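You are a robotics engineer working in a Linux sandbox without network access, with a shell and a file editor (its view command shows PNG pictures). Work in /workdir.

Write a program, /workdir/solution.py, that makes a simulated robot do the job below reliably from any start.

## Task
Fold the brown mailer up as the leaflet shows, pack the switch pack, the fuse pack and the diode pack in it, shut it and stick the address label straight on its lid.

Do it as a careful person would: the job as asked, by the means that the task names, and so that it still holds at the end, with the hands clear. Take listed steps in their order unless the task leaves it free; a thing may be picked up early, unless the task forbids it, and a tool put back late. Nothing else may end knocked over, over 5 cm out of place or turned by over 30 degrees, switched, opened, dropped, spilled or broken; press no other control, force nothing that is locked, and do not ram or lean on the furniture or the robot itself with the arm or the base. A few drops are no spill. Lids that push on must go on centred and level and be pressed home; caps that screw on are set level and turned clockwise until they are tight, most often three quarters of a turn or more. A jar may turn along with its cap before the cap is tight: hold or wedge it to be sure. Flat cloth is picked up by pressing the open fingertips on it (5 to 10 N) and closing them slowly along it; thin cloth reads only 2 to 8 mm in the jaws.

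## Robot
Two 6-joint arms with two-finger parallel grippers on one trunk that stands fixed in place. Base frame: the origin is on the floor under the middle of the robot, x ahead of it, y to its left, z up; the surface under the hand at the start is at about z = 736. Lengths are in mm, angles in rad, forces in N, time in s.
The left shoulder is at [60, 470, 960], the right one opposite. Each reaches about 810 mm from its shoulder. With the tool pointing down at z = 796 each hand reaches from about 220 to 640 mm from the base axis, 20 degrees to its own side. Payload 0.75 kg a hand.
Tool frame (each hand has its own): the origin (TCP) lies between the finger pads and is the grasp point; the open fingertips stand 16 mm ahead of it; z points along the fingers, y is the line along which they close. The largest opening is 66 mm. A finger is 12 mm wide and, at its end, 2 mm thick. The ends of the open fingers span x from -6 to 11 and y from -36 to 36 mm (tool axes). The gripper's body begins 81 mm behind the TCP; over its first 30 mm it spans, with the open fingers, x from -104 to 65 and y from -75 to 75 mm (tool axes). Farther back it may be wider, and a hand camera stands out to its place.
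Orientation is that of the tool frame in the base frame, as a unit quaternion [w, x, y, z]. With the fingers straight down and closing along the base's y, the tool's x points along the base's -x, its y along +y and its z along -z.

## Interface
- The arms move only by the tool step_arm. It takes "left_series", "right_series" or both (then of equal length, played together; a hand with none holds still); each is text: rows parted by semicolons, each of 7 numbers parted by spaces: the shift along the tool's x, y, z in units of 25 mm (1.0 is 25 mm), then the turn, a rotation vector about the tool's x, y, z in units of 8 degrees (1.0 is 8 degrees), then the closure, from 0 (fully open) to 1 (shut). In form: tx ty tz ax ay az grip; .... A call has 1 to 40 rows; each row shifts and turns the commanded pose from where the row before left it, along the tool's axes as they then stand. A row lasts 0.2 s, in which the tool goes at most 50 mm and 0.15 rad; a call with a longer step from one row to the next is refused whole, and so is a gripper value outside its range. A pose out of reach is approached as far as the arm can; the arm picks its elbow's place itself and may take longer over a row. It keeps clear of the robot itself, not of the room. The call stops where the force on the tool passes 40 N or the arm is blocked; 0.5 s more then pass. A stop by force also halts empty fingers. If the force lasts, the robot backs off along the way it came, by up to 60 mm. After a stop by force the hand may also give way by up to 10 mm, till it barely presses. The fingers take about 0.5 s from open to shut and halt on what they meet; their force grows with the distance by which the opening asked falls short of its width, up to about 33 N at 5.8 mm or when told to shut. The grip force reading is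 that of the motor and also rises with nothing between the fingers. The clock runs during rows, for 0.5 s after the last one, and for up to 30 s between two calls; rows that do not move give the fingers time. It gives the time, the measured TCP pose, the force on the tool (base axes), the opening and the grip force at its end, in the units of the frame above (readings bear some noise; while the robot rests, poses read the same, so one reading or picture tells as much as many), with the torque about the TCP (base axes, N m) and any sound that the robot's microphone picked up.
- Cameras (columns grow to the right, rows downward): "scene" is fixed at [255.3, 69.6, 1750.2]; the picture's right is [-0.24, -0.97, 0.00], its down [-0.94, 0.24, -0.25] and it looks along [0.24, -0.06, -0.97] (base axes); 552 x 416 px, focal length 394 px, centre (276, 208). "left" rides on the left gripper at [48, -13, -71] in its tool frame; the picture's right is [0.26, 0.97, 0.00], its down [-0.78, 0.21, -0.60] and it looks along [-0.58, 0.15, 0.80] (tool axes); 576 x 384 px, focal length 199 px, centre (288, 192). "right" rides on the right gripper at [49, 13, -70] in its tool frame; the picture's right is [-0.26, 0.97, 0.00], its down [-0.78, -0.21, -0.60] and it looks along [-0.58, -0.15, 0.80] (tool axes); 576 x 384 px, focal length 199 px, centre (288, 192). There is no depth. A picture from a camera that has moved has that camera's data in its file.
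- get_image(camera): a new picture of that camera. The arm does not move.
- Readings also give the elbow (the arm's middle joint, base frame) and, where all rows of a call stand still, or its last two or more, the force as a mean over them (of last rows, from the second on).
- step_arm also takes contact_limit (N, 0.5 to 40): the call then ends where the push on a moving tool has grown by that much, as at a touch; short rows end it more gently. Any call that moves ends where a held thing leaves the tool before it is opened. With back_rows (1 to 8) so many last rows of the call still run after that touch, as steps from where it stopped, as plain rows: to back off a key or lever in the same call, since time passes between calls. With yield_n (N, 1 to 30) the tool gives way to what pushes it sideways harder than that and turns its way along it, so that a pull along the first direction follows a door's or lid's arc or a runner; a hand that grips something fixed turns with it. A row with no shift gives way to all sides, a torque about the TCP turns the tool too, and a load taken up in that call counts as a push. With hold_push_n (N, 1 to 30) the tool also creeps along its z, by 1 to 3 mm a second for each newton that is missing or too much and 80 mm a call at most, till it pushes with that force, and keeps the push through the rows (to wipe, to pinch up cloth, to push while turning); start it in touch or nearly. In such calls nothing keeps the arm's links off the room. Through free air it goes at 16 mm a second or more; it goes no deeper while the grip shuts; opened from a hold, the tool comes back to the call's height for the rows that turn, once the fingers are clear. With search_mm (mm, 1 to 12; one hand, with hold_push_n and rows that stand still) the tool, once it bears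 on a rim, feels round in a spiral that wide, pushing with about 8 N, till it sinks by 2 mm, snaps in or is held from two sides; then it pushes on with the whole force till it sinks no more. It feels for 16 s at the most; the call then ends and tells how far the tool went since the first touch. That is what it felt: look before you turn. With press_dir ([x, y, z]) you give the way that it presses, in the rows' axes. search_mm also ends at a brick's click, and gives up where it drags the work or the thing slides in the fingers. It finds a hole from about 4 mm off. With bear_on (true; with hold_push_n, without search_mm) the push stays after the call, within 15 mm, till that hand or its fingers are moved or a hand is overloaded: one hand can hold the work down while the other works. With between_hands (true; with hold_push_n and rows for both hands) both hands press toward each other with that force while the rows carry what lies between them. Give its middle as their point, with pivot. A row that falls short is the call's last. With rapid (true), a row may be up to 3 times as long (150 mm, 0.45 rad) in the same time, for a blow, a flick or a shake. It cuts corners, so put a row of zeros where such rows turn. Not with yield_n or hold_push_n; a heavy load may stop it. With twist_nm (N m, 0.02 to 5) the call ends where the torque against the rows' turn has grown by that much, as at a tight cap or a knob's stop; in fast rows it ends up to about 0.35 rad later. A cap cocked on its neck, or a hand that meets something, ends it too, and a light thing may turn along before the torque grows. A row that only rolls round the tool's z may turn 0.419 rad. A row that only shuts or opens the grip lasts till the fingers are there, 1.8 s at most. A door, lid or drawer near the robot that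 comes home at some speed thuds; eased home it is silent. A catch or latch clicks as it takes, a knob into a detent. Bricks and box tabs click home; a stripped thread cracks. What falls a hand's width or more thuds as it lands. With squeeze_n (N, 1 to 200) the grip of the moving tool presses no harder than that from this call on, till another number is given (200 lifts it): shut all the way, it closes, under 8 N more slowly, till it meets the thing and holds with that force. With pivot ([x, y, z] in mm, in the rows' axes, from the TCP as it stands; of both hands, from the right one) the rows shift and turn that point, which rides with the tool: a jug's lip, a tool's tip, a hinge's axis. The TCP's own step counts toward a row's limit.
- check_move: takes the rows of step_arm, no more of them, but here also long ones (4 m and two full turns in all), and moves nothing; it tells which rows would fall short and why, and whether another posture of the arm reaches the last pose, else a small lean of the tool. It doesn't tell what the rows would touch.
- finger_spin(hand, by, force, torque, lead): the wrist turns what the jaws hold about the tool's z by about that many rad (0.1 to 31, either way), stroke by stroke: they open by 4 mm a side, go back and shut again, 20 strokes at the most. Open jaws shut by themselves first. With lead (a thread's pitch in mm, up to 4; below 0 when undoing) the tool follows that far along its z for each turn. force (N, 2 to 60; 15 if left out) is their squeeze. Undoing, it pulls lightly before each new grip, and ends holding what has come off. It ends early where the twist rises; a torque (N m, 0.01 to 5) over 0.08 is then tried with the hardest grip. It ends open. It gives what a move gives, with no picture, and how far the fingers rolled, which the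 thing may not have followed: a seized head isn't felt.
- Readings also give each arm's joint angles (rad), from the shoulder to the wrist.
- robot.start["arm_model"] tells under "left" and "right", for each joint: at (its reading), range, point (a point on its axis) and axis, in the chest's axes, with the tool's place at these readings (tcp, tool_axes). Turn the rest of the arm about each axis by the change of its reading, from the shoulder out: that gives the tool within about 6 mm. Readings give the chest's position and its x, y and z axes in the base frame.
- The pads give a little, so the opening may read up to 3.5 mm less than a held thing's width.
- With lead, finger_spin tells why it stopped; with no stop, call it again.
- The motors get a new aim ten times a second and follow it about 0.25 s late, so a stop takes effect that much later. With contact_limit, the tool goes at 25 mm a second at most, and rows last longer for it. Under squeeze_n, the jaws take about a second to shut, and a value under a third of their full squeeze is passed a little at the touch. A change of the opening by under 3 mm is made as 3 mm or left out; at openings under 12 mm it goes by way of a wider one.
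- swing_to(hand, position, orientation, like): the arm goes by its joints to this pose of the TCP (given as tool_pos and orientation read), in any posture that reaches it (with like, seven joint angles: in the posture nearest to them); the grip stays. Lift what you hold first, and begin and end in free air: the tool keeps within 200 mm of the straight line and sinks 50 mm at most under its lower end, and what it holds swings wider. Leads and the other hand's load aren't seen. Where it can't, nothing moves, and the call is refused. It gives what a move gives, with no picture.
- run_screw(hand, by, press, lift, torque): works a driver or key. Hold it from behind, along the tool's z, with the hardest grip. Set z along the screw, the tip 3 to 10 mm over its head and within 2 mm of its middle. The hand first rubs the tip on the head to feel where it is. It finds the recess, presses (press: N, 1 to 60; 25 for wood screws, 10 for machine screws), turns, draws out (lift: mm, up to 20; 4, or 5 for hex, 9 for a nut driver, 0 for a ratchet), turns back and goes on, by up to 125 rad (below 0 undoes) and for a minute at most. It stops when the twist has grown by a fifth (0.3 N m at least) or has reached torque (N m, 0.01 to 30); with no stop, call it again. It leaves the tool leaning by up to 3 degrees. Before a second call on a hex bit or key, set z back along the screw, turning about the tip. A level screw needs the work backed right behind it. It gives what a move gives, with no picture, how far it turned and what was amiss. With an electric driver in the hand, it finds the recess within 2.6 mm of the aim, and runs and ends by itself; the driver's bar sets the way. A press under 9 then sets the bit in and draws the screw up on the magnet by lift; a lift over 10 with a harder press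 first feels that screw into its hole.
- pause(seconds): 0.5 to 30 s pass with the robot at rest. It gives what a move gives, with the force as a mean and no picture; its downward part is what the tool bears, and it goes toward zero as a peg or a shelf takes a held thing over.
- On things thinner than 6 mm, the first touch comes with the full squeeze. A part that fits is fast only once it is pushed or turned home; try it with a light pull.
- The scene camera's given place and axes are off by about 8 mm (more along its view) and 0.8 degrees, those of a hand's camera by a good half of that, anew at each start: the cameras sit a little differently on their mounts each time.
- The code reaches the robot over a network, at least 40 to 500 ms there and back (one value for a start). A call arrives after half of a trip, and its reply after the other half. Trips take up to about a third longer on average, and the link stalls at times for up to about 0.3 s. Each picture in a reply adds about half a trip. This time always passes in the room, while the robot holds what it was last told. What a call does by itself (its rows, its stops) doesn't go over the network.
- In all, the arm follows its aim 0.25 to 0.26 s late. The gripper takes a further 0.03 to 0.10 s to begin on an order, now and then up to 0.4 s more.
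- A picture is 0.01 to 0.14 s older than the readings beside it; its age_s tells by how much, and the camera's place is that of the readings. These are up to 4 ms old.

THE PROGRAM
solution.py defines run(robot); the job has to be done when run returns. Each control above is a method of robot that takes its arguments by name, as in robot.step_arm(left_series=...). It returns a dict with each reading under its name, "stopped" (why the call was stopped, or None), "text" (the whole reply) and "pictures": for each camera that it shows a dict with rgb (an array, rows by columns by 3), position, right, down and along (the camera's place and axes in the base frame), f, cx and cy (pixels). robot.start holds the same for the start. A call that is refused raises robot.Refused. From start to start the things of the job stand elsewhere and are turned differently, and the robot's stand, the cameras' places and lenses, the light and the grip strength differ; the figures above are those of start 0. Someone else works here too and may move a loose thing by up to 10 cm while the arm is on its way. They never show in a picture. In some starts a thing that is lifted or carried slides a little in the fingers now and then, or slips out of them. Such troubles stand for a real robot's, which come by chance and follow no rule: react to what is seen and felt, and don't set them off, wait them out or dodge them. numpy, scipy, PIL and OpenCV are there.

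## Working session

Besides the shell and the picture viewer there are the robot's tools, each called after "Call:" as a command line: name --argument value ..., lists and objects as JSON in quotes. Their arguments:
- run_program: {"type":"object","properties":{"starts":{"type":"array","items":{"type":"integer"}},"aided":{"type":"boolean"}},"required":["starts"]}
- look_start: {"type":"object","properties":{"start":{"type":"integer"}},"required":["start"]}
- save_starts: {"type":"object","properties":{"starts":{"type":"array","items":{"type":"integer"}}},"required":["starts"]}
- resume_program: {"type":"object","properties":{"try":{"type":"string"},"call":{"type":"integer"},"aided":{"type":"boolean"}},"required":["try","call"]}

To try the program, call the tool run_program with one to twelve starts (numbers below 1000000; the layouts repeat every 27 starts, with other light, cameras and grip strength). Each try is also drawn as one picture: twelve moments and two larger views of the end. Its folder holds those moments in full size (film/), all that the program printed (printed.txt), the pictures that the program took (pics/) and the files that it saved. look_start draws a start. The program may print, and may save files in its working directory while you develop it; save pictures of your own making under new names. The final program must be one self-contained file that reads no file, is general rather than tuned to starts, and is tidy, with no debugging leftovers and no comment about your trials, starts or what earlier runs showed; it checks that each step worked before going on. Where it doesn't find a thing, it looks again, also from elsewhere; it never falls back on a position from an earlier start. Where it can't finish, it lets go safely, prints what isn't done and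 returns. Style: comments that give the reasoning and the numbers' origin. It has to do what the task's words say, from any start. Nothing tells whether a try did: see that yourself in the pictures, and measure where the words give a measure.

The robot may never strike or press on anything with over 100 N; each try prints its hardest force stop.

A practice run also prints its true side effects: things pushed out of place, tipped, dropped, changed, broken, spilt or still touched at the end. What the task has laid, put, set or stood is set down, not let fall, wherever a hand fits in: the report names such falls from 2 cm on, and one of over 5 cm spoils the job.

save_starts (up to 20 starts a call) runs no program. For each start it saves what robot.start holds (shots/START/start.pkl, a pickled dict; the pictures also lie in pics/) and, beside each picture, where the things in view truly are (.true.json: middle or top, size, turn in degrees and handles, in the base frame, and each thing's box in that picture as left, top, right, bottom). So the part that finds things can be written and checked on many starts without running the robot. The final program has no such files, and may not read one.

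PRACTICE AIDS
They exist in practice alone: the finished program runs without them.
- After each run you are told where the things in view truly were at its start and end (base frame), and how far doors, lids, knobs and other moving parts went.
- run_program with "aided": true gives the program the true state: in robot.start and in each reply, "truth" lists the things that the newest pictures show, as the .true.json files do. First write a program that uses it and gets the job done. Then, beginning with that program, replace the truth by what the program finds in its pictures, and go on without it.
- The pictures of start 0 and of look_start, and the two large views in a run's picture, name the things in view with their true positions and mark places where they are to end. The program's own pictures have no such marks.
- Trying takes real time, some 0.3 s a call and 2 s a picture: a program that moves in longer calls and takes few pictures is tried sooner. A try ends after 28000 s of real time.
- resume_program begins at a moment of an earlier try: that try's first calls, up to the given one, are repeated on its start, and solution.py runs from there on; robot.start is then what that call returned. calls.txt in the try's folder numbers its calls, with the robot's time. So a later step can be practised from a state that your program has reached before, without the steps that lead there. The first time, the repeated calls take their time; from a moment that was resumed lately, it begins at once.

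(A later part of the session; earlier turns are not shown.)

```bash
cd /workdir && python3 - <<'E'
exec(open('dev/ed.py').read())
sub('70',"""    # The other hand holds the box down by a side's top.  It comes from outside, so as not to catch the lid.
    tops = [(sx * 81, y, 66.5) for sx in BOTH for y in (-30, -10, 10)]
    holder = pressing(shape, tops, [{'lid': a} for a in (30, 60, 80, 90)], -14 * Z)
    return Task([shutting(shape, stages), holder.keeping(holder.ways.axes[:, 0, 2] * holder.ways.spot[:, 0] < -35)])""",
"""    # The other hand holds the box down by a side's top.  It comes from outside, and its tip
    # must not overhang the inner wall, along which a wing comes down at 74 from the middle.
    tops = [(sx * 81.5, y, 66.5) for sx in BOTH for y in (-36, -15, 10)]
    holder = pressing(shape, tops, [{'lid': a} for a in (30, 60, 80, 90)], -14 * Z, (32, 43, 54))
    spots, axes = holder.ways.spot, holder.ways.axes
    overhang = 79 - abs(spots[:, 0]) + np.ptp(TIP_X) * abs(axes[:, 0, 0])
    holder.ways.cost[:] += 0.3 * np.maximum(overhang, 0) ** 2
    return Task([shutting(shape, stages), holder.keeping((axes[:, 0, 2] * spots[:, 0] < -35) & (overhang < 3.5))])""")
sub('65',"""            found = search(self.rig.view(), self.mailer, 250, range(0, 360, 4))[1]""",
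"""            # The box looks much the same from behind, but no mishap turns it that far.
            _, found = search(self.rig.view(), self.mailer, 250, yaw_of(self.mailer.pose) + np.arange(-88, 89, 4))""")
E
python3 build.py; cd dev; python3 - <<'E'
import sys; sys.path[:0]=['/workdir']
from lib import *
sh=Mailer()
for i,s in enumerate([*tray_steps(set()),*lid_steps()]):
    if s.name=='shut the lid': print(i); break
    sh=sh.bent(s.outcome)
for lid,tuck in ((0,45),(3,43),(6,43),(8,55),(14,60),(21,65),(30,70)):
    s=sh.bent({'lid':lid,'tuck':tuck})
    o=[len(k.ways.cost) for k in handles(s)]
    k=pinching(s,'right outer wall',spots_on('right outer wall',(45,50),(-35,-25,-12,0,12,25,35),4.8))
    f=pinching(s,'front wall',spots_on('front wall',(42,50),(-55,-28,28,55),MID))
    print(lid,tuck,o,len(f.ways.cost),[(int(w[0]-83),int(w[1]),round(float(heading(-a[:3,2]))),round(c,1)) for w,a,c in zip(k.ways.spot,k.ways.axes,k.ways.cost)])
E
python3 feas.py 20
```

```text
18
0 45 [0, 0, 0] 2 []
3 43 [0, 0, 0] 2 []
6 43 [0, 0, 0] 0 []
8 55 [0, 0, 0] 0 []
14 60 [0, 0, 0] 0 []
21 65 [0, 0, 0] 0 []
30 70 [0, 0, 0] 0 []
```

```bash
cd /workdir && sed -n 15,62p src/30*; cd dev; python3 - <<'E'
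import sys; sys.path[:0]=['/workdir']
from lib import *
sh=Mailer()
for i,s in enumerate([*tray_steps(set()),*lid_steps()]):
    if s.name=='shut the lid': break
    sh=sh.bent(s.outcome)
for lid,tuck in ((4,44),(21,65)):
  s=sh.bent({'lid':lid,'tuck':tuck})
  for name,spots in (('right outer wall',spots_on('right outer wall',(45,50),(-35,-25,-12,0,12,25,35),4.8)),('front wall',spots_on('front wall',(42,50),(-55,-28,0,28,55),MID))):
    w=astride(name,spots,np.arange(-62.5,63,6.25)); tool=s.frame[name]@placed(w.axes,TIP,w.spot); R=[]
    for k in range(len(tool)):
        worst=(9,)
        for key,T in (('in',tool[k]),('out',shift(5*Z)@tool[k]@shift(-40*Z))):
            h=hand_balls(32); b=moved_balls(T,h)
            for n in NAMES:
                g=s.distance(b[:,:3],[n])-h[:,3]; sh_=(g-10)/6 if key=='out' else (g+1)/(np.minimum(0.17*(TIP_Z-h[:,2]),20)+1); j=sh_.argmin()
                worst=min(worst,(round(float(sh_[j]),2),key,n,int(j),h[j].round().tolist(),round(float(g[j]),1)))
        R.append((worst,w.spot[k].round().tolist(),round(float(heading(-w.axes[k][:3,2]))),int(w.finger[k])))
    print(lid,name); [print('  ',r) for r in sorted(R)[::-1][:3]]
E
```

```text
OPEN = 66.0
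# A fingertip is a chisel edge at this z of the tool, between these two x.
TIP_Z, TIP_X = 15.5, (-1.0, 8.5)
TIP = np.array([np.mean(TIP_X), 0.0, TIP_Z])
FINGER_TAPER = 0.38  # how much thicker a finger gets per mm from its tip


def link_frames(shoulder, q):
    """The frames of the six joints and, last, of the tool."""
    frames = [shift(shoulder)]
    for j, (axis, length) in enumerate(zip(JOINT_AXES, (0, 0, UPPER_ARM, FOREARM, 0, 0))):
        frames.append(frames[-1] @ shift(length * Z) @ turn(axis, np.degrees(q[..., j])))
    return frames[1:] + [frames[-1] @ shift(HAND * Z)]


def forward(shoulder, q):
    return link_frames(shoulder, q)[-1]


def backward(shoulder, tool):
    """Joints for a tool pose, elbow up and wrist pitch positive.  Out of reach,
    the elbow comes out straight, which is outside its allowed range."""
    wrist = apply(tool, -HAND * Z) - shoulder
    cos_elbow = np.clip((dot(wrist, wrist) - UPPER_ARM ** 2 - FOREARM ** 2) / (2 * UPPER_ARM * FOREARM), -1, 1)
    waist, elbow = np.arctan2(wrist[..., 1], wrist[..., 0]), np.arccos(cos_elbow)
    lift = (np.arctan2(norm(wrist[..., :2]), wrist[..., 2])
            - np.arctan2(FOREARM * np.sin(elbow), UPPER_ARM + FOREARM * cos_elbow))
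    forearm = (turn(Z, np.degrees(waist)) @ turn(Y, np.degrees(lift + elbow)))[..., :3, :3]
    m = np.swapaxes(forearm, -1, -2) @ tool[..., :3, :3]
    return np.stack([waist, lift, elbow, np.arctan2(m[..., 1, 2], m[..., 0, 2]),
                     np.arccos(np.clip(m[..., 2, 2], -1, 1)), np.arctan2(m[..., 2, 1], -m[..., 2, 0])], -1)


def joint_margin(q):
    """How far (rad) the nearest joint is from its end.  The wrist bends less toward
    the side of the big camera, which would meet the forearm."""
    camera_side = 2.1 - 0.55 * np.clip(-1.3 * np.cos(q[..., 5]), 0, 1) - q[..., 4]
    return np.minimum(np.minimum(q - JOINT_LOW, JOINT_HIGH - q).min(-1), camera_side)


def trunk_gap(shoulder, tool):
    """The robot keeps the centre line of an arm 222 mm from the base's axis.  This is how much farther it is."""
    wrist = apply(tool, -HAND * Z)
    points = [shoulder + share * (wrist - shoulder) for share in (0.7, 0.85, 1)]
    return norm(np.array(points + [apply(tool, -HAND / 2 * Z), tool[..., :3, 3]]) * LEVEL).min(0) - 222


4 right outer wall
   ((0.8, 'in', 'tuck', 35, [-80.0, 0.0, -112.0, 32.0], 15.7), [133.0, -12.0, 5.0], -44, -1)
   ((0.8, 'in', 'front wall', 12, [-5.0, -22.0, -8.0, 6.0], 3.1), [133.0, -25.0, 5.0], -25, 1)
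   ((0.77, 'in', 'right wing', 34, [52.0, 0.0, -84.0, 19.0], 12.8), [133.0, -12.0, 5.0], -31, 1)
4 front wall
   ((0.29, 'in', 'right wing', 24, [-15.0, -29.0, -54.0, 14.0], 2.7), [28.0, -102.0, 2.0], -40, 1)
   ((0.29, 'in', 'right wall top', 22, [-10.0, 27.0, -36.0, 12.0], 1.8), [28.0, -102.0, 2.0], -46, -1)
   ((0.29, 'in', 'left wing', 26, [-15.0, 29.0, -54.0, 14.0], 2.7), [-28.0, -102.0, 2.0], -140, -1)
21 right outer wall
   ((0.57, 'in', 'tuck', 35, [-80.0, 0.0, -112.0, 32.0], 11.1), [133.0, -12.0, 5.0], -44, -1)
   ((0.52, 'in', 'front wall', 15, [8.0, 22.0, -8.0, 6.0], 1.7), [133.0, -25.0, 5.0], -38, -1)
   ((0.46, 'in', 'tuck', 35, [-80.0, 0.0, -112.0, 32.0], 8.7), [133.0, 0.0, 5.0], -50, -1)
21 front wall
   ((-0.47, 'in', 'right wing', 20, [-10.0, -27.0, -36.0, 12.0], -5.7), [55.0, -102.0, 2.0], -53, 1)
   ((-0.47, 'in', 'left wing', 22, [-10.0, 27.0, -36.0, 12.0], -5.7), [-55.0, -102.0, 2.0], -128, -1)
   ((-0.49, 'in', 'right wall top', 14, [-5.0, 22.0, -8.0, 6.0], -3.5), [55.0, -102.0, 2.0], -59, -1)
```

```bash
cd /workdir && python3 - <<'E'
exec(open('dev/ed.py').read())
s=open('src/55_strokes.py').read()
a=s.index('def handles(shape):')
s=s[:a]+'''def handles(shape):
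    """The pinches by which the mailer can be towed."""
    grips = [(['front wall'], 42, (-55, -28, 28, 55), MID)]
    for side in SIDES:
        if shape.locked(side):
            grips.append((side_panels(side) + ears_of(side), 49, (-25, -12, 12, 25), 4.8))
        elif shape.slope(f'{side} outer wall') < 10:
            grips.append(([f'{side} inner wall'], 42, (-28, 0, 28), MID))
    # Friction in its hinge leaves the front wall the more upright, the more it was held so.
    upright = {'front wall': 88} if shape.angles['front wall'] > 60 else {}
    return [pinching(shape, name, spots_on(name, *place), rubbing=layers, upright=upright)
            for (name, *layers), *place in grips if shape.slope(name) > 16]
'''
open('src/55_strokes.py','w').write(s)
sub('20',"""def held_by(side):""","""def ears_of(side):
    return [f'{side} {end} ear' for end in ENDS]


def held_by(side):""")
sub('20',"*(f'{side} {end} ear' for end in ENDS), 'back wall'","*ears_of(side), 'back wall'")
E
python3 build.py; cd dev; python3 why3.py 107_start44/state_674 | head -3; python3 feas.py 18; sed -n 1,200p ../src/80*
```

```text
shut the lid (393.9,-180.8)/-140.1 F90 B90 lid6 tuck43 RBe90 RFe90 Ro90 Rt90 Ri90 Rw94 LBe90 LFe90 Lo90 Lt90 Li90 Lw92 [48, 138] handles [0, 0, 0]
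-180:802/0/793 w0,571 h214,680 =34/0
-160:785/0/770 w0,641 h191,699 =76/0
shut the lid         99 99 99 99 99 99 99 99 99 99 99 99 99 99 99 99 99 99 99 99 99 99 99 99 99 99 99 [48, 200]
# ---------------------------------------------------------------------------
# Fetching and packing
# ---------------------------------------------------------------------------

PACK_SQUEEZE = 12  # the packs are light cartons
# The arms can work together only with the mailer near this point; the flat blank reaches 270 mm from its bottom's middle.
WORK_CENTRE, WORK_RADIUS = (380, -130), 320


class Packer(Handler):
    def anchor(self, name):
        return self.things[name] @ shift(-height_of(name) * Z)

    def errand(self, shape, name):
        """The delivery of a thing that has yet to be picked up.  That has its own cost, and needs room."""
        def toll(arm, ways, stations):
            stroke = taking(name, ways)
            return (way_costs(self.room, arm, stroke, anchor[None]) / 2
                    + blocking(shape, stations, swept_balls(arm, stroke, slice(None), anchor)))

        anchor = self.anchor(name)
        return delivery(shape, name, taking(name, pack_grips() if name in PACKS else label_grips()).ways, toll)

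    def want(self, name):
        self.wanted = name
        self.room.put_packs(self.things, name)

    def fetch(self, name):
        """Slide the mailer to where it can take the thing, then pick that up with the grip that suits."""
        self.want(name)
        task = self.errand(self.shape, name)
        suitable, anyhow = taking(name, task.strokes[0].ways), taking(name, any_grips())
        if self.within_reach(name, suitable):
            arm, stroke, way, _ = self.arrange(task)[0]
            self.pick_up(name, Part(arm, taking(name, some(stroke.ways, [way])), 0, self.anchor(name)))
            return
        for move, *how in ((self.carry_over, anyhow, suitable, 60, 360),
                           (self.draw_out, pressing(NOWHERE, [PACK_HEIGHT * Z], push=-9 * Z), anyhow, 50, 0)):
            if name in PACKS and (parts := self.new_place(name, *how)):
                needed = np.vstack([swept_balls(*part) for part in parts])[None]
                self.arrange(stow_pack(name, pack_grips(), lambda arm, ways, stations: blocking(self.shape, stations, needed)))
                return move(name, *parts)
        raise Setback(f'the {name} is out of reach')

    def within_reach(self, name, stroke):
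        return any(np.isfinite(way_costs(self.room, arm, stroke, self.anchor(name)[None])).any() for arm in self.rig.arms)

    def pick_up(self, name, part):
        """The thing is looked at again from close by."""
        arm, rig, first = part.arm, self.rig, self.keys(part)[0]
        self.deploy({arm: (arm.solve(first.tool), first.gap)})
        if name in PACKS:
            score, pose = spot_closely(rig.view(arm), name, ON_TABLE, part.anchor @ shift(PACK_HEIGHT * Z))
            if score < SURE:
                del self.things[name]
                raise Setback(f'the {name} is not where it was')
            part, rig.squeeze = part._replace(anchor=pose @ shift(-PACK_HEIGHT * Z)), PACK_SQUEEZE
        keys = self.keys(part)
        self.reach_in(part)
        rig.move(self.path(part, keys[2:3]))
        arm.load = Load(name, some(part.stroke.ways, [part.way]), width_of(name), part.anchor)
        rig.move(self.path(part, keys[3:4]))
        if arm.reading('gripper_width') > arm.load.width + 4:
            self.let_go(arm)
            rig.move(Path(arm).wait(0.8, gap=keys[2].gap))
            raise Setback(f'the {name} is askew in the hand')
        rig.move(self.path(part, keys[4:]))
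        del self.things[name]

    def new_place(self, name, stroke, then, spread, turning, nuisance=lambda spots: 0):
        """Find a place to which the stroke can bring a pack, turning it by up to that much, and
        at which the next stroke can take it.  Gives the parts for both places, or nothing."""
        old, room = self.anchor(name), self.room
        spots = old @ lying(*self.random.normal(0, spread, (2, 3000)), 0, self.random.uniform(0, turning, 3000))
        balls = moved_balls(spots, np.array([[0, 0, 0, 50.0]]))
        if not turning:  # the pack is slid, so nothing may lie between
            balls = np.hstack([balls, (balls + np.r_[old[:3, 3], 10]) / 2])
        spots = spots[(room.clearance(balls) > 0) & (room.from_edge[room.cells(balls[:, 0])] > 45)]
        costs = np.array([way_costs(room, arm, stroke, old[None]) + way_costs(room, arm, stroke, spots)
                          + (least_costs(room, arm, then, spots) + Stations.apart(spots, old) / 100 + nuisance(spots))[:, None]
                          for arm in self.rig.arms])
        if costs.min(initial=np.inf) == np.inf:
            return []
        arm, chosen, way = np.unravel_index(costs.argmin(), costs.shape)
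        return [Part(self.rig.arms[arm], stroke, way, anchor) for anchor in (old, spots[chosen])]

    def make_room(self):
        """Move the packs out of the space in which the blank is turned and folded, where that gains much."""
        def remoteness(poses):
            return norm(poses[..., :2, 3] - WORK_CENTRE)

        def nuisance(spots, least):
            worth = (remoteness(spots) > least) & (spots[:, 1, 3] > WORK_CENTRE[1]) & (self.mailer.distance(spots[:, :3, 3]) > 60)
            return np.where(worth, np.maximum(WORK_RADIUS + 60 - remoteness(spots), 0) / 12, np.inf)

        self.put_back()
        for name in PACKS.keys() - self.things.keys():
            self.find(name)
        for distance, name in sorted((remoteness(self.things[name]), name) for name in PACKS.keys() & self.things.keys()):
            self.want(name)
            if distance < WORK_RADIUS and (parts := self.new_place(name, taking(name, any_grips()), taking(name, pack_grips()),
                                                                   130, 360, partial(nuisance, least=distance + 55))):
                self.carry_over(name, *parts)
        self.want(None)
        self.park()
        self.look()
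        self.cleared = True

    def put_back(self):
        """Return what a hand holds to where it came from."""
        for arm in self.rig.arms:
            if arm.load:
                self.set_down(Part(arm, taking(arm.load.name, arm.load.grip), 0, arm.load.origin))

    def carry_over(self, name, start, end):
        self.pick_up(name, start)
        self.set_down(end)

    def draw_out(self, name, start, end):
        """Slide a pack that no grip reaches by a fingertip on its top."""
        arm = start.arm
        self.deploy({arm: (arm.solve(self.keys(start)[0].tool), 0)})
        self.take_hold(start)
        self.rig.move(self.path(end, [self.keys(end)[2]._replace(speed=30)]))
        self.things[name] = end.anchor @ shift(PACK_HEIGHT * Z)
        self.lift_off(arm)
        self.park()
        self.look()

    def set_down(self, part):
        """The reverse of picking up."""
        arm, keys = part.arm, self.keys(part)[::-1]
        self.travel({arm: (arm.solve(keys[0].tool), arm.gap)})
        self.rig.move(self.path(part, keys[:4]).wait(0.6))
        self.things[arm.load.name] = part.anchor @ shift(height_of(arm.load.name) * Z)
        self.let_go(arm)
        self.rig.move(self.path(part, keys[4:]))

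    def deliver(self, name):
        """Bring a pack or the label to its place, from wherever it has got to."""
        for _ in range(3):  # a pack may first have to be drawn out and turned
            if name in self.things:
                self.fetch(name)
        for arm in self.rig.arms:
            if arm.load and name in PACKS:
                self.perform(self.engage(stow_pack(name, arm.load.grip, only(arm))))
                self.let_go(arm)
            elif arm.load:
                self.apply_label(arm)
        pose = self.find(name)
        if name == 'label' and name not in self.things:
            self.perform(self.engage(press_label(self.shape, inverse(self.mailer.pose) @ pose)))
        if name not in self.things:
            self.delivered.add(name)

    def views_of(self, targets):
        """Ever more pictures: from where the cameras are, then from above each target."""
        yield from map(self.rig.view, self.rig.arms)
        self.park()
        yield self.rig.view()
        for target, arm in itertools.product(targets, self.rig.arms):
            for posture in self.viewpoints(arm, target, (200, 320), 60, (60, 88))[:1]:
                self.deploy({arm: (posture, OPEN)})
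                yield self.rig.view(arm)

    def find(self, name):
        """Look for a thing at its place in or on the mailer, and else wherever it may lie about."""
        place = self.mailer.pose @ pack_place(name) if name in PACKS else self.mailer.frame['lid'] @ LABEL_PLACE
        around = [place[:3, 3] + offset for offset in (0, 160 * Y, 160 * X, -160 * Y, -160 * X)]
        for view in self.views_of(around):
            score, pose = spot_closely(view, name, ON_CARD, place)
            if score > SURE:
                return pose
            score, pose = spot_loose(view, name, self.rig.table_z)
            if score > SURE:
                self.things[name] = pose
                return pose
        raise Setback(f'the {name} is not in sight')

    def apply_label(self, arm):
        """The label may have shifted in the fingers, so the scene camera checks it while it hovers over the lid."""
        rig, grip = self.rig, arm.load.grip
        worker, presser = self.arrange(stick_label(self.shape, grip, only(arm)))
        if not self.approach([worker]):
            raise Setback('the mailer has moved')
        meant = arm.tool() @ turn(X, -LABEL_SLOPE * grip.finger[0], TIP) @ inverse(grip.axes[0])
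        score, found = spot_closely(rig.view(), 'label', ON_CARD, meant)
        if score < SURE:
            self.let_go(arm)
            raise Setback('the label is not in the hand')
        worker.stroke.ways.axes[worker.way] = inverse(found) @ meant @ grip.axes[0]
        self.take_hold(worker)
        self.travel({presser.arm: (presser.arm.solve(self.keys(presser)[0].tool), 0)})
        self.take_hold(presser)
        self.let_go(arm)
        rig.move(self.path(worker, self.keys(worker)[3:]))
        self.lift_off(presser.arm)
```

```bash
cd /workdir && ./go.sh x_job 107_start44/state_674 107_start29/state_582 | tail -12; cd dev; python3 why3.py 107_start44/state_674 | head -3
```

```text
The mailer is packed, shut and labelled.
679 1410s tow R@[132,-25,5] az-25 el0 r270 f0(380.0,-160.0)/-130.0
680 1417s engage R@[30,214,0] az80 el0 r90 f0 L@[-82,-15,66] az-150 el32 r225 f0
692 1448s FOLD 674 shut lid t @680 > 
711 1500s engage R@[18,2,66] az180 el80 r135 f0
720 1531s DELIVER 692 label pick698l seen[18, 2]/0 [-362,-34,76]/6/0 @711
721 1538s DONE 9s real
shut the lid (393.9,-180.8)/-140.1 F90 B90 lid6 tuck43 RBe90 RFe90 Ro90 Rt90 Ri90 Rw94 LBe90 LFe90 Lo90 Lt90 Li90 Lw92 [48, 202] handles [0, 5, 5]
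-180:802/757/793 w0,571 h224,680 =43/36
-160:785/760/770 w0,641 h191,717 =77/69
```

Call:
resume_program --try "107_start29" --call 582 --aided true

```text
start 29: the program crashed; ended at 1366 s after 89 calls; force stops 1, the hardest at 40 N; side effects: none; picture: runs/116_start29/film.png
truly, at the start (base frame, mm): brown mailer middle [334.0, -116.0, 745.0], turned -86.0 degrees; switch pack middle [418.0, 158.0, 751.0], turned 167.0 degrees; brown mailer inside top [338.0, -116.0, 746.0], turned -86.0 degrees; fuse pack middle [510.0, 154.0, 751.0], turned 154.0 degrees; diode pack middle [340.0, 193.0, 751.0], turned -176.0 degrees; address label middle [586.0, 145.0, 818.0], turned -88.0 degrees; brown mailer back wall middle [417.0, -110.0, 745.0], turned to -0.0 degrees (shut 90.0, open 0.0); brown mailer front wall middle [251.0, -123.0, 745.0], turned to 0.0 degrees (shut 90.0, open 0.0); brown mailer left outer wall middle [325.0, -2.0, 745.0], turned to -0.0 degrees (shut 90.0, open 0.0); brown mailer left back ear middle [407.0, -8.0, 745.0], turned to 0.0 degrees (shut 90.0, open 0.0); brown mailer left front ear middle [244.0, -21.0, 745.0], turned to -0.0 degrees (shut 90.0, open 0.0); brown mailer left wall top middle [322.0, 33.0, 745.0], turned to -0.0 degrees (shut 90.0, open 0.0); brown mailer right outer wall middle [343.0, -231.0, 745.0], turned to -0.0 degrees (shut 90.0, open 0.0); brown mailer right back ear middle [423.0, -212.0, 745.0], turned to 0.0 degrees (shut 90.0, open 0.0); brown mailer right front ear middle [260.0, -225.0, 745.0], turned to -0.0 degrees (shut 90.0, open 0.0); brown mailer lid middle [498.0, -104.0, 745.0], turned to -0.0 degrees (shut 90.0, open 0.0)
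truly, at the end (base frame, mm): brown mailer middle [428.0, -387.0, 826.0], turned -123.0 degrees; brown mailer inside top [428.0, -390.0, 822.0], turned -123.0 degrees; fuse pack middle [308.0, 59.0, 751.0], turned 106.0 degrees; diode pack middle [439.0, -47.0, 751.0], turned -180.0 degrees; address label middle [586.0, 145.0, 818.0], turned -88.0 degrees; brown mailer right outer wall middle [413.0, -469.0, 859.0], turned to 89.6 degrees (shut 90.0, open 0.0); brown mailer front wall middle [465.0, -387.0, 873.0], turned to 89.6 degrees (shut 90.0, open 0.0); brown mailer right lid wing middle [478.0, -506.0, 839.0], turned to 90.8 degrees (shut 90.0, open 0.0); thumb screw middle [322.0, -543.0, 802.0], turned -104.0 degrees; brown mailer lid middle [513.0, -461.0, 789.0], turned to 14.8 degrees (shut 90.0, open 0.0); brown mailer tuck flap middle [567.0, -477.0, 826.0], turned to 63.7 degrees (shut 90.0, open 0.0); grip clip middle [367.0, -622.0, 786.0], turned -104.0 degrees; case cover middle [312.0, -645.0, 803.0], turned -104.0 degrees; brown mailer left outer wall middle [496.0, -340.0, 792.0], turned to 89.6 degrees (shut 90.0, open 0.0); brown mailer left wall top middle [521.0, -360.0, 794.0], turned to 93.2 degrees (shut 90.0, open 0.0); brown mailer left lid wing middle [549.0, -395.0, 781.0], turned to 88.4 degrees (shut 90.0, open 0.0)
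truly, parts that move: brown mailer back wall turns from 90 (shut) to 0 (open) degrees: -0 at the start, -0 to 91.2 on the way, 89.4 at the end; brown mailer front wall turns from 90 (shut) to 0 (open) degrees: 0 at the start, 0 to 89.6 on the way, 89.6 at the end; brown mailer left outer wall turns from 90 (shut) to 0 (open) degrees: -0 at the start, -0 to 90.5 on the way, 89.6 at the end; brown mailer left back ear turns from 90 (shut) to 0 (open) degrees: 0 at the start, 0 to 90.3 on the way, 89.4 at the end; brown mailer left front ear turns from 90 (shut) to 0 (open) degrees: -0 at the start, -0 to 91.2 on the way, 91.2 at the end; brown mailer left wall top turns from 90 (shut) to 0 (open) degrees: -0 at the start, -0 to 96 on the way, 93.2 at the end; brown mailer right outer wall turns from 90 (shut) to 0 (open) degrees: -0 at the start, -0 to 90.3 on the way, 89.6 at the end; brown mailer right back ear turns from 90 (shut) to 0 (open) degrees: 0 at the start, 0 to 89.4 on the way, 89.4 at the end
test
```

Call:
resume_program --try "107_start44" --call 674 --aided true

```text
start 44: the program crashed; ended at 1579 s after 83 calls; force stops 0; side effects: none; picture: runs/117_start44/film.png
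truly, at the start (base frame, mm): brown mailer middle [391.0, -250.0, 741.0], turned -43.0 degrees; switch pack middle [385.0, 54.0, 747.0], turned -99.0 degrees; brown mailer inside top [393.0, -247.0, 742.0], turned -43.0 degrees; fuse pack middle [395.0, 162.0, 747.0], turned -154.0 degrees; diode pack middle [508.0, 96.0, 747.0], turned -83.0 degrees; address label middle [587.0, 139.0, 815.0], turned -124.0 degrees; brown mailer back wall middle [447.0, -188.0, 741.0], turned to -0.0 degrees (shut 90.0, open 0.0); brown mailer front wall middle [335.0, -311.0, 741.0], turned to 0.0 degrees (shut 90.0, open 0.0); brown mailer left outer wall middle [306.0, -172.0, 741.0], turned to -0.0 degrees (shut 90.0, open 0.0); brown mailer right outer wall middle [475.0, -327.0, 741.0], turned to -0.0 degrees (shut 90.0, open 0.0); brown mailer left back ear middle [370.0, -120.0, 741.0], turned to 0.0 degrees (shut 90.0, open 0.0); brown mailer right back ear middle [521.0, -259.0, 741.0], turned to 0.0 degrees (shut 90.0, open 0.0); brown mailer left front ear middle [260.0, -240.0, 741.0], turned to -0.0 degrees (shut 90.0, open 0.0); brown mailer right front ear middle [411.0, -379.0, 741.0], turned to -0.0 degrees (shut 90.0, open 0.0); brown mailer left wall top middle [280.0, -148.0, 741.0], turned to -0.0 degrees (shut 90.0, open 0.0); brown mailer right wall top middle [501.0, -351.0, 741.0], turned to -0.0 degrees (shut 90.0, open 0.0)
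truly, at the end (base frame, mm): brown mailer middle [370.0, -164.0, 741.0], turned -135.0 degrees; address label middle [359.0, -175.0, 803.0], turned -131.0 degrees; thumb screw middle [457.0, -647.0, 798.0], turned -95.0 degrees; case cover middle [463.0, -750.0, 799.0], turned -95.0 degrees; thumb screw middle [446.0, -788.0, 798.0], turned -95.0 degrees; torch body middle [463.0, -750.0, 776.0], turned -95.0 degrees; grip clip middle [514.0, -718.0, 783.0], turned -95.0 degrees; scrap tray middle [308.0, -934.0, 752.0], turned -95.0 degrees
truly, parts that move: brown mailer back wall turns from 90 (shut) to 0 (open) degrees: -0 at the start, -0 to 141.1 on the way, 91.2 at the end; brown mailer front wall turns from 90 (shut) to 0 (open) degrees: 0 at the start, -0.1 to 136.1 on the way, 89.2 at the end; brown mailer left outer wall turns from 90 (shut) to 0 (open) degrees: -0 at the start, -0 to 90.4 on the way, 89.6 at the end; brown mailer right outer wall turns from 90 (shut) to 0 (open) degrees: -0 at the start, -0 to 90.4 on the way, 89.6 at the end; brown mailer left back ear turns from 90 (shut) to 0 (open) degrees: 0 at the start, -0.9 to 141.2 on the way, 89.5 at the end; brown mailer right back ear turns from 90 (shut) to 0 (open) degrees: 0 at the start, -10.1 to 140.8 on the way, 89.5 at the end; brown mailer left front ear turns from 90 (shut) to 0 (open) degrees: -0 at the start, -2.1 to 129.9 on the way, 89.5 at the end; brown mailer right front ear turns from 90 (shut) to 0 (open) degrees: -0 at the start, -2.1 to 127.6 on the way, 89.4 at the end
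The mailer is packed, shut and labelled.
test
```

```bash
cd /workdir && ./j.sh '11[67]'; grep -h -e ' tow ' -e engage runs/11[67]*/log.txt; ./w.sh '10[67]' 'tip blank'
```

```text
== 116_start29
583 1157s STOP row 3 (right hand): the held thing left
582 shut lid ERR589[tip-68 tuck-43 d77/0] ERR592[tip-100 lid-23 tuck-64 d36/147] thud593 ERR595[tip-58 lid-23 tuck-85 Lw+14 d69/12
613 1239s SETBACK the mailer does not get to where it can be worked on.
621 1279s recover thud615 ERR616[tip-90 lid-12 tuck-21 d63/-170]
621 label
621 1279s SETBACK there is no place on the table where the arms can do this.
628 lay blank down > 
628 1293s SETBACK there is no place on the table where the arms can do this.
635 lay blank down > 
635 1305s SETBACK there is no place on the table where the arms can do this.
642 1318s recover ERR642[tip-71 lid+59 tuck-34 Lw-74 d47/-169]
642 lay blank down > 
642 1318s SETBACK there is no place on the table where the arms can do this.
650 1332s recover ERR650[tip-66 lid+60 tuck-38 Rw-125 Lw-74 d57/-169]
650 lay blank down > 
650 1332s SETBACK there is no place on the table where the arms can do this.
657 lay blank down > 
657 1343s SETBACK there is no place on the table where the arms can do this.
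664 lay blank down > 
664 1354s SETBACK there is no place on the table where the arms can do this.
671 1366s count:2708 < work:2694 < main:2889 < run:2841 GiveUp('6 tries to lay the blank down have failed')
== 117_start44
674 shut lid t @687 > lid92 tuck88
713 label pick719l seen[16, -1]/0 [14,2,64]/-0/3 @749
757 1579s DONE 187s real
681 1420s tow R@[132,-25,5] az-25 el0 r270 f0(380.0,-160.0)/-130.0
687 1430s engage R@[30,214,0] az80 el0 r90 f0 L@[-82,-15,66] az-150 el32 r225 f0
749 1543s engage R@[16,-1,65] az180 el80 r135 f0
106:30 (360,-239)/60 R@[25,-114,1] az-102 r270 f74 L@[70,90,3] az60 el56 r270 65 tip blank up D D D @135 > B37 tip37
106:32 (437,-180)/18 R@[48,-114,1] az-90 r90 f74 L@[15,90,3] az90 el56 r90 75 tip blank up d D D D D D D @226 > B37 tip37
106:33 (419,-218)/17 R@[-25,-114,1] az-78 r90 f74 L@[-45,90,3] az90 el56 r90 64 tip blank up D D D D D D D @198 > F10 B37 tip37
106:36 (398,-201)/41 R@[-25,-114,1] az-114 r270 f74 L@[15,90,3] az60 el56 r90 64 tip blank up D D D D D @170 > F18 B35 tip36
106:37 (417,-125)/17 R@[48,-114,1] az-90 r90 f74 L@[70,90,3] az90 el56 r270 53 tip blank up D D D @132 > B38 tip38
106:38 (401,-199)/39 R@[-25,-114,1] az-90 r270 f74 L@[15,90,3] az90 el56 r270 53 tip blank up D D D @130 ERR150[F-11] > F19 B33 tip34
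106:42 (420,-138)/50 R@[25,-114,1] az-102 r270 f74 L@[15,90,3] az90 el56 r270 65 tip blank up D D D D D D @204 > B38 tip38
106:46 (398,-276)/39 R@[48,-114,1] az-102 r270 f74 L@[70,90,3] az90 el43 r225 64 tip blank up D D D D D D D d D D D @283 > B37 tip38
106:47 (355,-293)/62 R@[25,-114,1] az-114 r270 f82 L@[70,90,3] az30 el32 r135 99 tip blank up D D D D D D D D D D D D @324 > B37 tip38
106:48 (400,-260)/40 R@[48,-114,1] az-90 r90 f82 L@[70,90,3] az60 el43 r135 75 tip blank up D D D D @164 > B37 tip38
107:28 (440,-200)/30 R@[-48,-114,1] az-90 r270 f74 L@[-45,90,3] az60 el43 r135 75 tip blank up D D D D D @192 > B37 tip37
107:29 (392,-200)/39 R@[-25,-114,1] az-90 r270 f74 L@[15,90,3] az90 el56 r270 74 tip blank up D D @136 > F19 B33 tip34
107:30 (398,-156)/41 R@[-25,-114,1] az-90 r270 f74 L@[15,90,3] az60 el56 r90 64 tip blank up D D D @132 > B38 tip38
107:36 (396,-218)/40 R@[-25,-114,1] az-90 r270 f82 L@[15,90,3] az60 el56 r90 66 tip blank up D D D D D @172 > B38 tip38
107:39 (421,-138)/51 R@[-25,-114,1] az-102 r90 f74 L@[15,90,3] az90 el56 r270 64 tip blank up D D D D @160 > B37 tip37
107:40 (478,0)/151 L@[25,-114,1] az-78 r270 f74 R@[15,90,3] az120 el43 r180 84 tip blank up D D D @156 > B35 tip36
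107:41 (414,-200)/9 R@[25,-114,1] az-78 r90 f74 L@[15,90,3] az90 el43 r225 83 tip blank up D D D @149 >
107:41 (415,-199)/9 R@[25,-114,1] az-78 r90 f74 L@[15,74,3] az90 el43 r135 182 tip blank up @186 >
107:41 212 tip blank up >
107:41 219 tip blank up >
107:41 226 tip blank up >
107:41 233 tip blank up >
107:43 (420,-185)/18 R@[25,-114,1] az-90 r90 f74 L@[45,90,3] az90 el56 r270 78 tip blank up D D D @153 > F17 B34 tip34
107:44 (438,-202)/10 R@[25,-114,1] az-78 r90 f74 L@[15,90,3] az90 el43 r135 64 tip blank up D D D @128 > B37 tip38
107:45 (416,-187)/18 R@[48,-114,1] az-90 r90 f74 L@[45,90,3] az90 el56 r90 77 tip blank up D D D D @162 > B37 tip38
107:49 (454,-139)/9 R@[48,-114,1] az-78 r90 f74 L@[45,90,3] az90 el43 r135 87 tip blank up D D D D @169 > B38 tip38
107:50 (561,-161)/29 R@[25,-114,1] az-114 r90 f74 L@[-15,90,3] az90 el43 r225 67 tip blank up D D D D D D D D D D D @272 > B36 tip36
```

```bash
cd /workdir && cat > dev/x_rec.py <<'E'
def main(robot):
    b=begin(robot,Job); b.recover(b.attempted); b.attempted={}; b.work(); b.finish(); log('DONE',f'{time.time()-SPY.t0:.0f}s real')
E
./go.sh x_rec 107_start29/state_582 | tail -2; cd dev; python3 tr4.py 107_start41 150 168 | cut -c1-120;  python3 tr4.py 107_start41 190 199 | cut -c1-120; echo; python3 tr4.py 107_start44 133 146 | cut -c1-120
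```

```text
615 1256s DELIVER 587 label pick593l seen[18, 2]/-0 [-300,-75,75]/42/0 @606
616 1261s DONE 1s real
150 M-2,2,2/1/0 l 21,102,45 e4,0,0 f-9,14,5 w0 r 27,-93,52 e2,0,2 f11,3,-7 w63
151 M-2,2,2/1/0 l 20,87,12 e2,0,-1 f-8,14,6 w0 r 27,-93,52 e2,0,2 f12,2,-6 w63
152 M-2,2,2/1/0 l 20,86,16 e2,0,3 f9,-16,-10 w0 r 27,-93,52 e2,0,2 f13,1,-6 w63
153 M-2,2,2/1/0 l 15,87,8 e-2,0,-4 f-2,4,4 w0 r 27,-93,52 e2,0,2 f12,2,-7 w63
154 M-2,2,2/1/0 l 15,87,12 e-2,0,0 f0,-2,-7 w0 r 27,-93,52 e2,0,2 f13,2,-6 w63
155 M-2,2,2/1/0 l 18,85,17 e0,-2,5 f8,-13,-9 w0 r 27,-93,52 e2,0,2 f13,4,-7 w63
156 M-2,2,2/1/0 l 16,88,10 e-2,1,-2 f1,-5,2 w0 r 27,-93,52 e2,0,2 f13,2,-7 w63
157 M-2,2,2/1/0 l 16,88,11 e-1,1,-1 f-8,13,6 w0 r 27,-93,52 e2,0,2 f12,2,-6 w63
158 M-2,2,2/1/0 l 17,88,7 e0,1,0 f-2,5,15 w0 r 27,-93,52 e2,0,2 f12,2,-6 w63
159 M-2,2,2/1/0 l 17,88,7 e0,1,0 f-2,3,14 w0 r 27,-93,52 e2,0,2 f12,2,-7 w63
162 M-2,2,2/1/0 l 17,88,7 e0,1,0 f-1,2,14 w0 r 26,-93,52 e2,0,2 f-6,0,3 w63
163 M-2,2,2/1/0 l 17,88,7 e0,1,0 f-2,3,14 w0 r 21,-87,19 e1,0,2 f4,0,5 w63
164 M-2,2,2/1/0 l 17,88,7 e0,1,0 f-2,3,14 w0 r 20,-88,17 e-1,0,0 f-5,0,3 w63
165 M-2,2,2/1/0 l 17,88,7 e0,1,0 f-1,3,14 w0 r 18,-88,11 e-2,-1,1 f-11,-3,9 w63
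166 M-2,2,2/1/0 l 17,88,7 e0,1,0 f-2,3,13 w0 r 18,-87,12 e-2,0,0 f-7,-1,-2 w63
167 M-1,4,2/1/0 l 17,88,7 e0,1,0 f-1,2,14 w0 r 22,-89,60 e-3,-26,-71 f2,0,3 w63
168 M-1,4,2/1/0 l 17,88,7 e0,1,0 f-2,3,14 w0 r 23,-56,118 e-2,7,-13 f-1,1,-7 w63
190 M-2,3,2/0/0 l 10,73,8 e-3,2,0 f1,-2,11 w0 r 26,-93,52 e1,0,2 f-14,-1,2 w63
193 M-2,3,2/0/0 l 10,74,7 e-3,2,0 f-2,4,12 w0 r 25,-93,52 e1,0,2 f-15,-1,3 w63
194 M-2,3,2/0/0 l 10,74,7 e-3,2,0 f-3,5,12 w0 r 20,-86,17 e0,1,0 f4,0,6 w63
195 M-2,3,2/0/0 l 10,74,7 e-3,2,0 f-1,6,12 w0 r 18,-87,11 e-2,0,1 f-13,-2,9 w63
196 M-2,3,2/0/0 l 10,74,7 e-3,2,0 f-1,5,13 w0 r 19,-86,12 e-2,0,0 f-1,-1,-3 w63
197 M-1,4,2/1/0 l 10,74,7 e-3,3,0 f-2,6,13 w0 r 22,-89,61 e-4,-26,-71 f1,0,3 w63
198 M-1,4,2/1/0 l 10,74,7 e-4,3,0 f-1,5,13 w0 r 21,-46,105 e-4,16,-27 f2,0,4 w63
199 M-1,4,2/1/0 l 10,74,7 e-4,3,0 f-2,5,13 w0 r 27,-62,135 e2,0,3 f0,2,-7 w63

135 M3,0,2/-0/0 l 9,87,6 e-3,0,0 f5,-3,14 w0 r 23,-93,50 e-2,0,-1 f-16,-1,1 w66
136 M3,0,2/-0/0 l 9,87,6 e-3,0,0 f5,-4,14 w0 r 20,-89,17 e0,-1,0 f4,0,5 w66
137 M3,0,2/-0/0 l 9,87,6 e-3,0,0 f4,-4,14 w0 r 18,-89,11 e-2,-3,1 f-9,-3,9 w66
138 M3,0,2/-0/0 l 9,87,6 e-3,0,0 f5,-3,13 w0 r 18,-89,11 e-2,-3,0 f4,-2,1 w66
139 M3,4,6/1/4 l 8,86,6 e-4,-1,0 f4,-2,14 w0 r 20,-88,59 e-6,-25,-72 f3,1,3 w66 B4
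140 M3,15,35/1/40 l 8,86,6 e-4,-1,0 f5,-2,14 w0 r 22,-53,118 e-3,10,-13 f-3,0,-5 w66 B39 tip40
141 M3,15,35/1/39 l 8,86,6 e-4,-1,0 f3,-2,15 w0 r 26,-62,133 e0,1,2 f-4,1,-7 w66
142 M3,14,34/1/38 l 9,99,46 e1,-2,2 f9,-18,-9 w0 r 26,-62,133 e0,1,2 f-2,2,-7 w66
143 M3,14,34/1/38 l 10,99,46 e1,-2,2 f8,-15,-8 w0 r -4,-1,216 e0,-1,0 f-13,-4,-1 w66
144 M3,14,34/1/38 l 12,114,171 e1,-1,1 f0,-2,-6 w66 r -4,-1,216 e0,-1,0 f-12,-3,-1 w66
```

Call:
resume_program --try "107_start29" --call 582 --aided true

```text
start 29: the program crashed; ended at 1309 s after 73 calls; force stops 0; side effects: none; picture: runs/118_start29/film.png
truly, at the start (base frame, mm): brown mailer middle [334.0, -116.0, 745.0], turned -86.0 degrees; switch pack middle [418.0, 158.0, 751.0], turned 167.0 degrees; brown mailer inside top [338.0, -116.0, 746.0], turned -86.0 degrees; fuse pack middle [510.0, 154.0, 751.0], turned 154.0 degrees; diode pack middle [340.0, 193.0, 751.0], turned -176.0 degrees; address label middle [586.0, 145.0, 818.0], turned -88.0 degrees; brown mailer back wall middle [417.0, -110.0, 745.0], turned to -0.0 degrees (shut 90.0, open 0.0); brown mailer front wall middle [251.0, -123.0, 745.0], turned to 0.0 degrees (shut 90.0, open 0.0); brown mailer left outer wall middle [325.0, -2.0, 745.0], turned to -0.0 degrees (shut 90.0, open 0.0); brown mailer left back ear middle [407.0, -8.0, 745.0], turned to 0.0 degrees (shut 90.0, open 0.0); brown mailer left front ear middle [244.0, -21.0, 745.0], turned to -0.0 degrees (shut 90.0, open 0.0); brown mailer left wall top middle [322.0, 33.0, 745.0], turned to -0.0 degrees (shut 90.0, open 0.0); brown mailer right outer wall middle [343.0, -231.0, 745.0], turned to -0.0 degrees (shut 90.0, open 0.0); brown mailer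 right back ear middle [423.0, -212.0, 745.0], turned to 0.0 degrees (shut 90.0, open 0.0); brown mailer right front ear middle [260.0, -225.0, 745.0], turned to -0.0 degrees (shut 90.0, open 0.0); brown mailer lid middle [498.0, -104.0, 745.0], turned to -0.0 degrees (shut 90.0, open 0.0)
truly, at the end (base frame, mm): brown mailer middle [444.0, -128.0, 745.0], turned -141.0 degrees; address label middle [434.0, -137.0, 807.0], turned -138.0 degrees; thumb screw middle [288.0, -681.0, 802.0], turned -104.0 degrees; thumb screw middle [322.0, -543.0, 802.0], turned -104.0 degrees; case cover middle [312.0, -645.0, 803.0], turned -104.0 degrees; grip clip middle [367.0, -622.0, 786.0], turned -104.0 degrees; torch body middle [312.0, -645.0, 780.0], turned -104.0 degrees; dead battery middle [323.0, -856.0, 758.0], turned -98.0 degrees; scrap tray middle [130.0, -802.0, 756.0], turned -104.0 degrees; leaflet middle [591.0, -720.0, 876.0], turned -104.0 degrees
truly, parts that move: brown mailer back wall turns from 90 (shut) to 0 (open) degrees: -0 at the start, -0 to 91.2 on the way, 91.1 at the end; brown mailer front wall turns from 90 (shut) to 0 (open) degrees: 0 at the start, 0 to 89.5 on the way, 89.3 at the end; brown mailer left outer wall turns from 90 (shut) to 0 (open) degrees: -0 at the start, -0 to 89.7 on the way, 89.6 at the end; brown mailer left back ear turns from 90 (shut) to 0 (open) degrees: 0 at the start, 0 to 0 on the way, 0 at the end; brown mailer left front ear turns from 90 (shut) to 0 (open) degrees: -0 at the start, -0 to 89.4 on the way, 89.4 at the end; brown mailer left wall top turns from 90 (shut) to 0 (open) degrees: -0 at the start, -0 to 94.9 on the way, 94.7 at the end; brown mailer right outer wall turns from 90 (shut) to 0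 (open) degrees: -0 at the start, -0 to 89.6 on the way, 89.6 at the end; brown mailer right back ear turns from 90 (shut) to 0 (open) degrees: 0 at the start, 0 to 0 on the way, 0 at the end
The mailer is packed, shut and labelled.
test
```

```bash
cd /workdir && ./j.sh '118'; grep -h -e ' tow ' -e engage runs/118*/log.txt
```

```text
== 118_start29
593 1177s recover ERR586[lid-18 tuck-22]
593 shut lid @597 > lid91 tuck88
615 label pick624l seen[15, 0]/-2 [13,3,64]/-3/3 @646
655 1308s DONE 148s real
597 1185s engage R@[30,214,0] az80 el0 r90 f0 L@[-82,-36,66] az-150 el32 r225 f0
646 1275s engage R@[15,0,64] az-0 el80 r135 f0
```

```bash
cd /workdir && grep -v SAVED runs/117_start44/log.txt | awk '$1>=705' | sed 's/F90 B90//; s/RBe.*Lw[0-9]*//' | cut -c1-150; cd dev; cat > lab.py <<'E'
import sys,glob; sys.path[:0]=['/workdir']
from lib import *; from lp import entries
for d in sorted(glob.glob(f'/workdir/runs/{sys.argv[1]}*')):
    T={}
    for e in entries(d.split('/')[-1]).values():
        t={x['name']:x for x in e.get('truth') or []}
        if 'address label' in t and 'brown mailer' in t: T=t; P=e['mailer']
    if not T: continue
    m,l=T['brown mailer'],T['address label']; M=lying(*m['centre'],m['yaw']); p=apply(inverse(M),l['centre'])
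    if norm(p[:2])<80: print(d[-11:],p.round(1),'yaw',round(float(wrap(l['yaw']-m['yaw'],180)),1),'tilt',l.get('tilt'),'est err',round(float(wrap(yaw_of(P[0])-m['yaw'])),1))
E
python3 lab.py '1[01][678]'
```

```text
713 1473s look 2 fit525 (364.3,-163.4)/-131.1  lid92 tuck84  | 
713 1473s FOLD 674 shut lid t @687 > lid92 tuck88
722 1496s look 1 fit241 (366.3,-163.0)/-130.9  lid92 tuck84  | 
749 1543s look 1 fit221 (367.5,-163.8)/-135.4  lid92 tuck84  | 
749 1543s engage R@[16,-1,65] az180 el80 r135 f0
756 1572s DELIVER 713 label pick719l seen[16, -1]/0 [14,2,64]/-0/3 @749
757 1579s DONE 187s real
106_start32 [15.6  0.3 63. ] yaw 5.0 tilt 3 est err 4.5
106_start33 [15.6 -0.3 63. ] yaw 4.0 tilt 3 est err 3.9
106_start37 [17.7  0.7 62. ] yaw -1.0 tilt 3 est err -1.2
106_start38 [15.6  1.1 62. ] yaw 4.0 tilt 3 est err 0.4
106_start46 [18.4 -0.3 63. ] yaw 1.0 tilt 3 est err 1.0
106_start47 [17.5  2.4 63. ] yaw 1.0 tilt 3 est err 0.0
106_start48 [15.6  4.2 63. ] yaw -2.0 tilt 3 est err -0.5
107_start28 [17.7 -0.4 64. ] yaw 3.0 tilt 3 est err 4.3
107_start30 [14.2  1.2 63. ] yaw 1.0 tilt 3 est err 0.9
107_start36 [19.1 -1.4 63. ] yaw -1.0 tilt 3 est err -0.8
107_start39 [19.8  0.7 62. ] yaw 3.0 tilt 3 est err 0.6
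107_start40 [13.9  0.2 63. ] yaw 1.0 tilt 3 est err -0.2
107_start43 [14.8  2.6 63. ] yaw 4.0 tilt 3 est err 0.1
107_start45 [17.7  1.5 63. ] yaw 1.0 tilt 3 est err 0.5
107_start50 [ 14.4  -3.2 102. ] yaw -3.0 tilt 28 est err -0.0
117_start44 [15.6  0.  62. ] yaw 4.0 tilt 3 est err -0.4
118_start29 [13.4  0.7 62. ] yaw 3.0 tilt 3 est err -0.0
```

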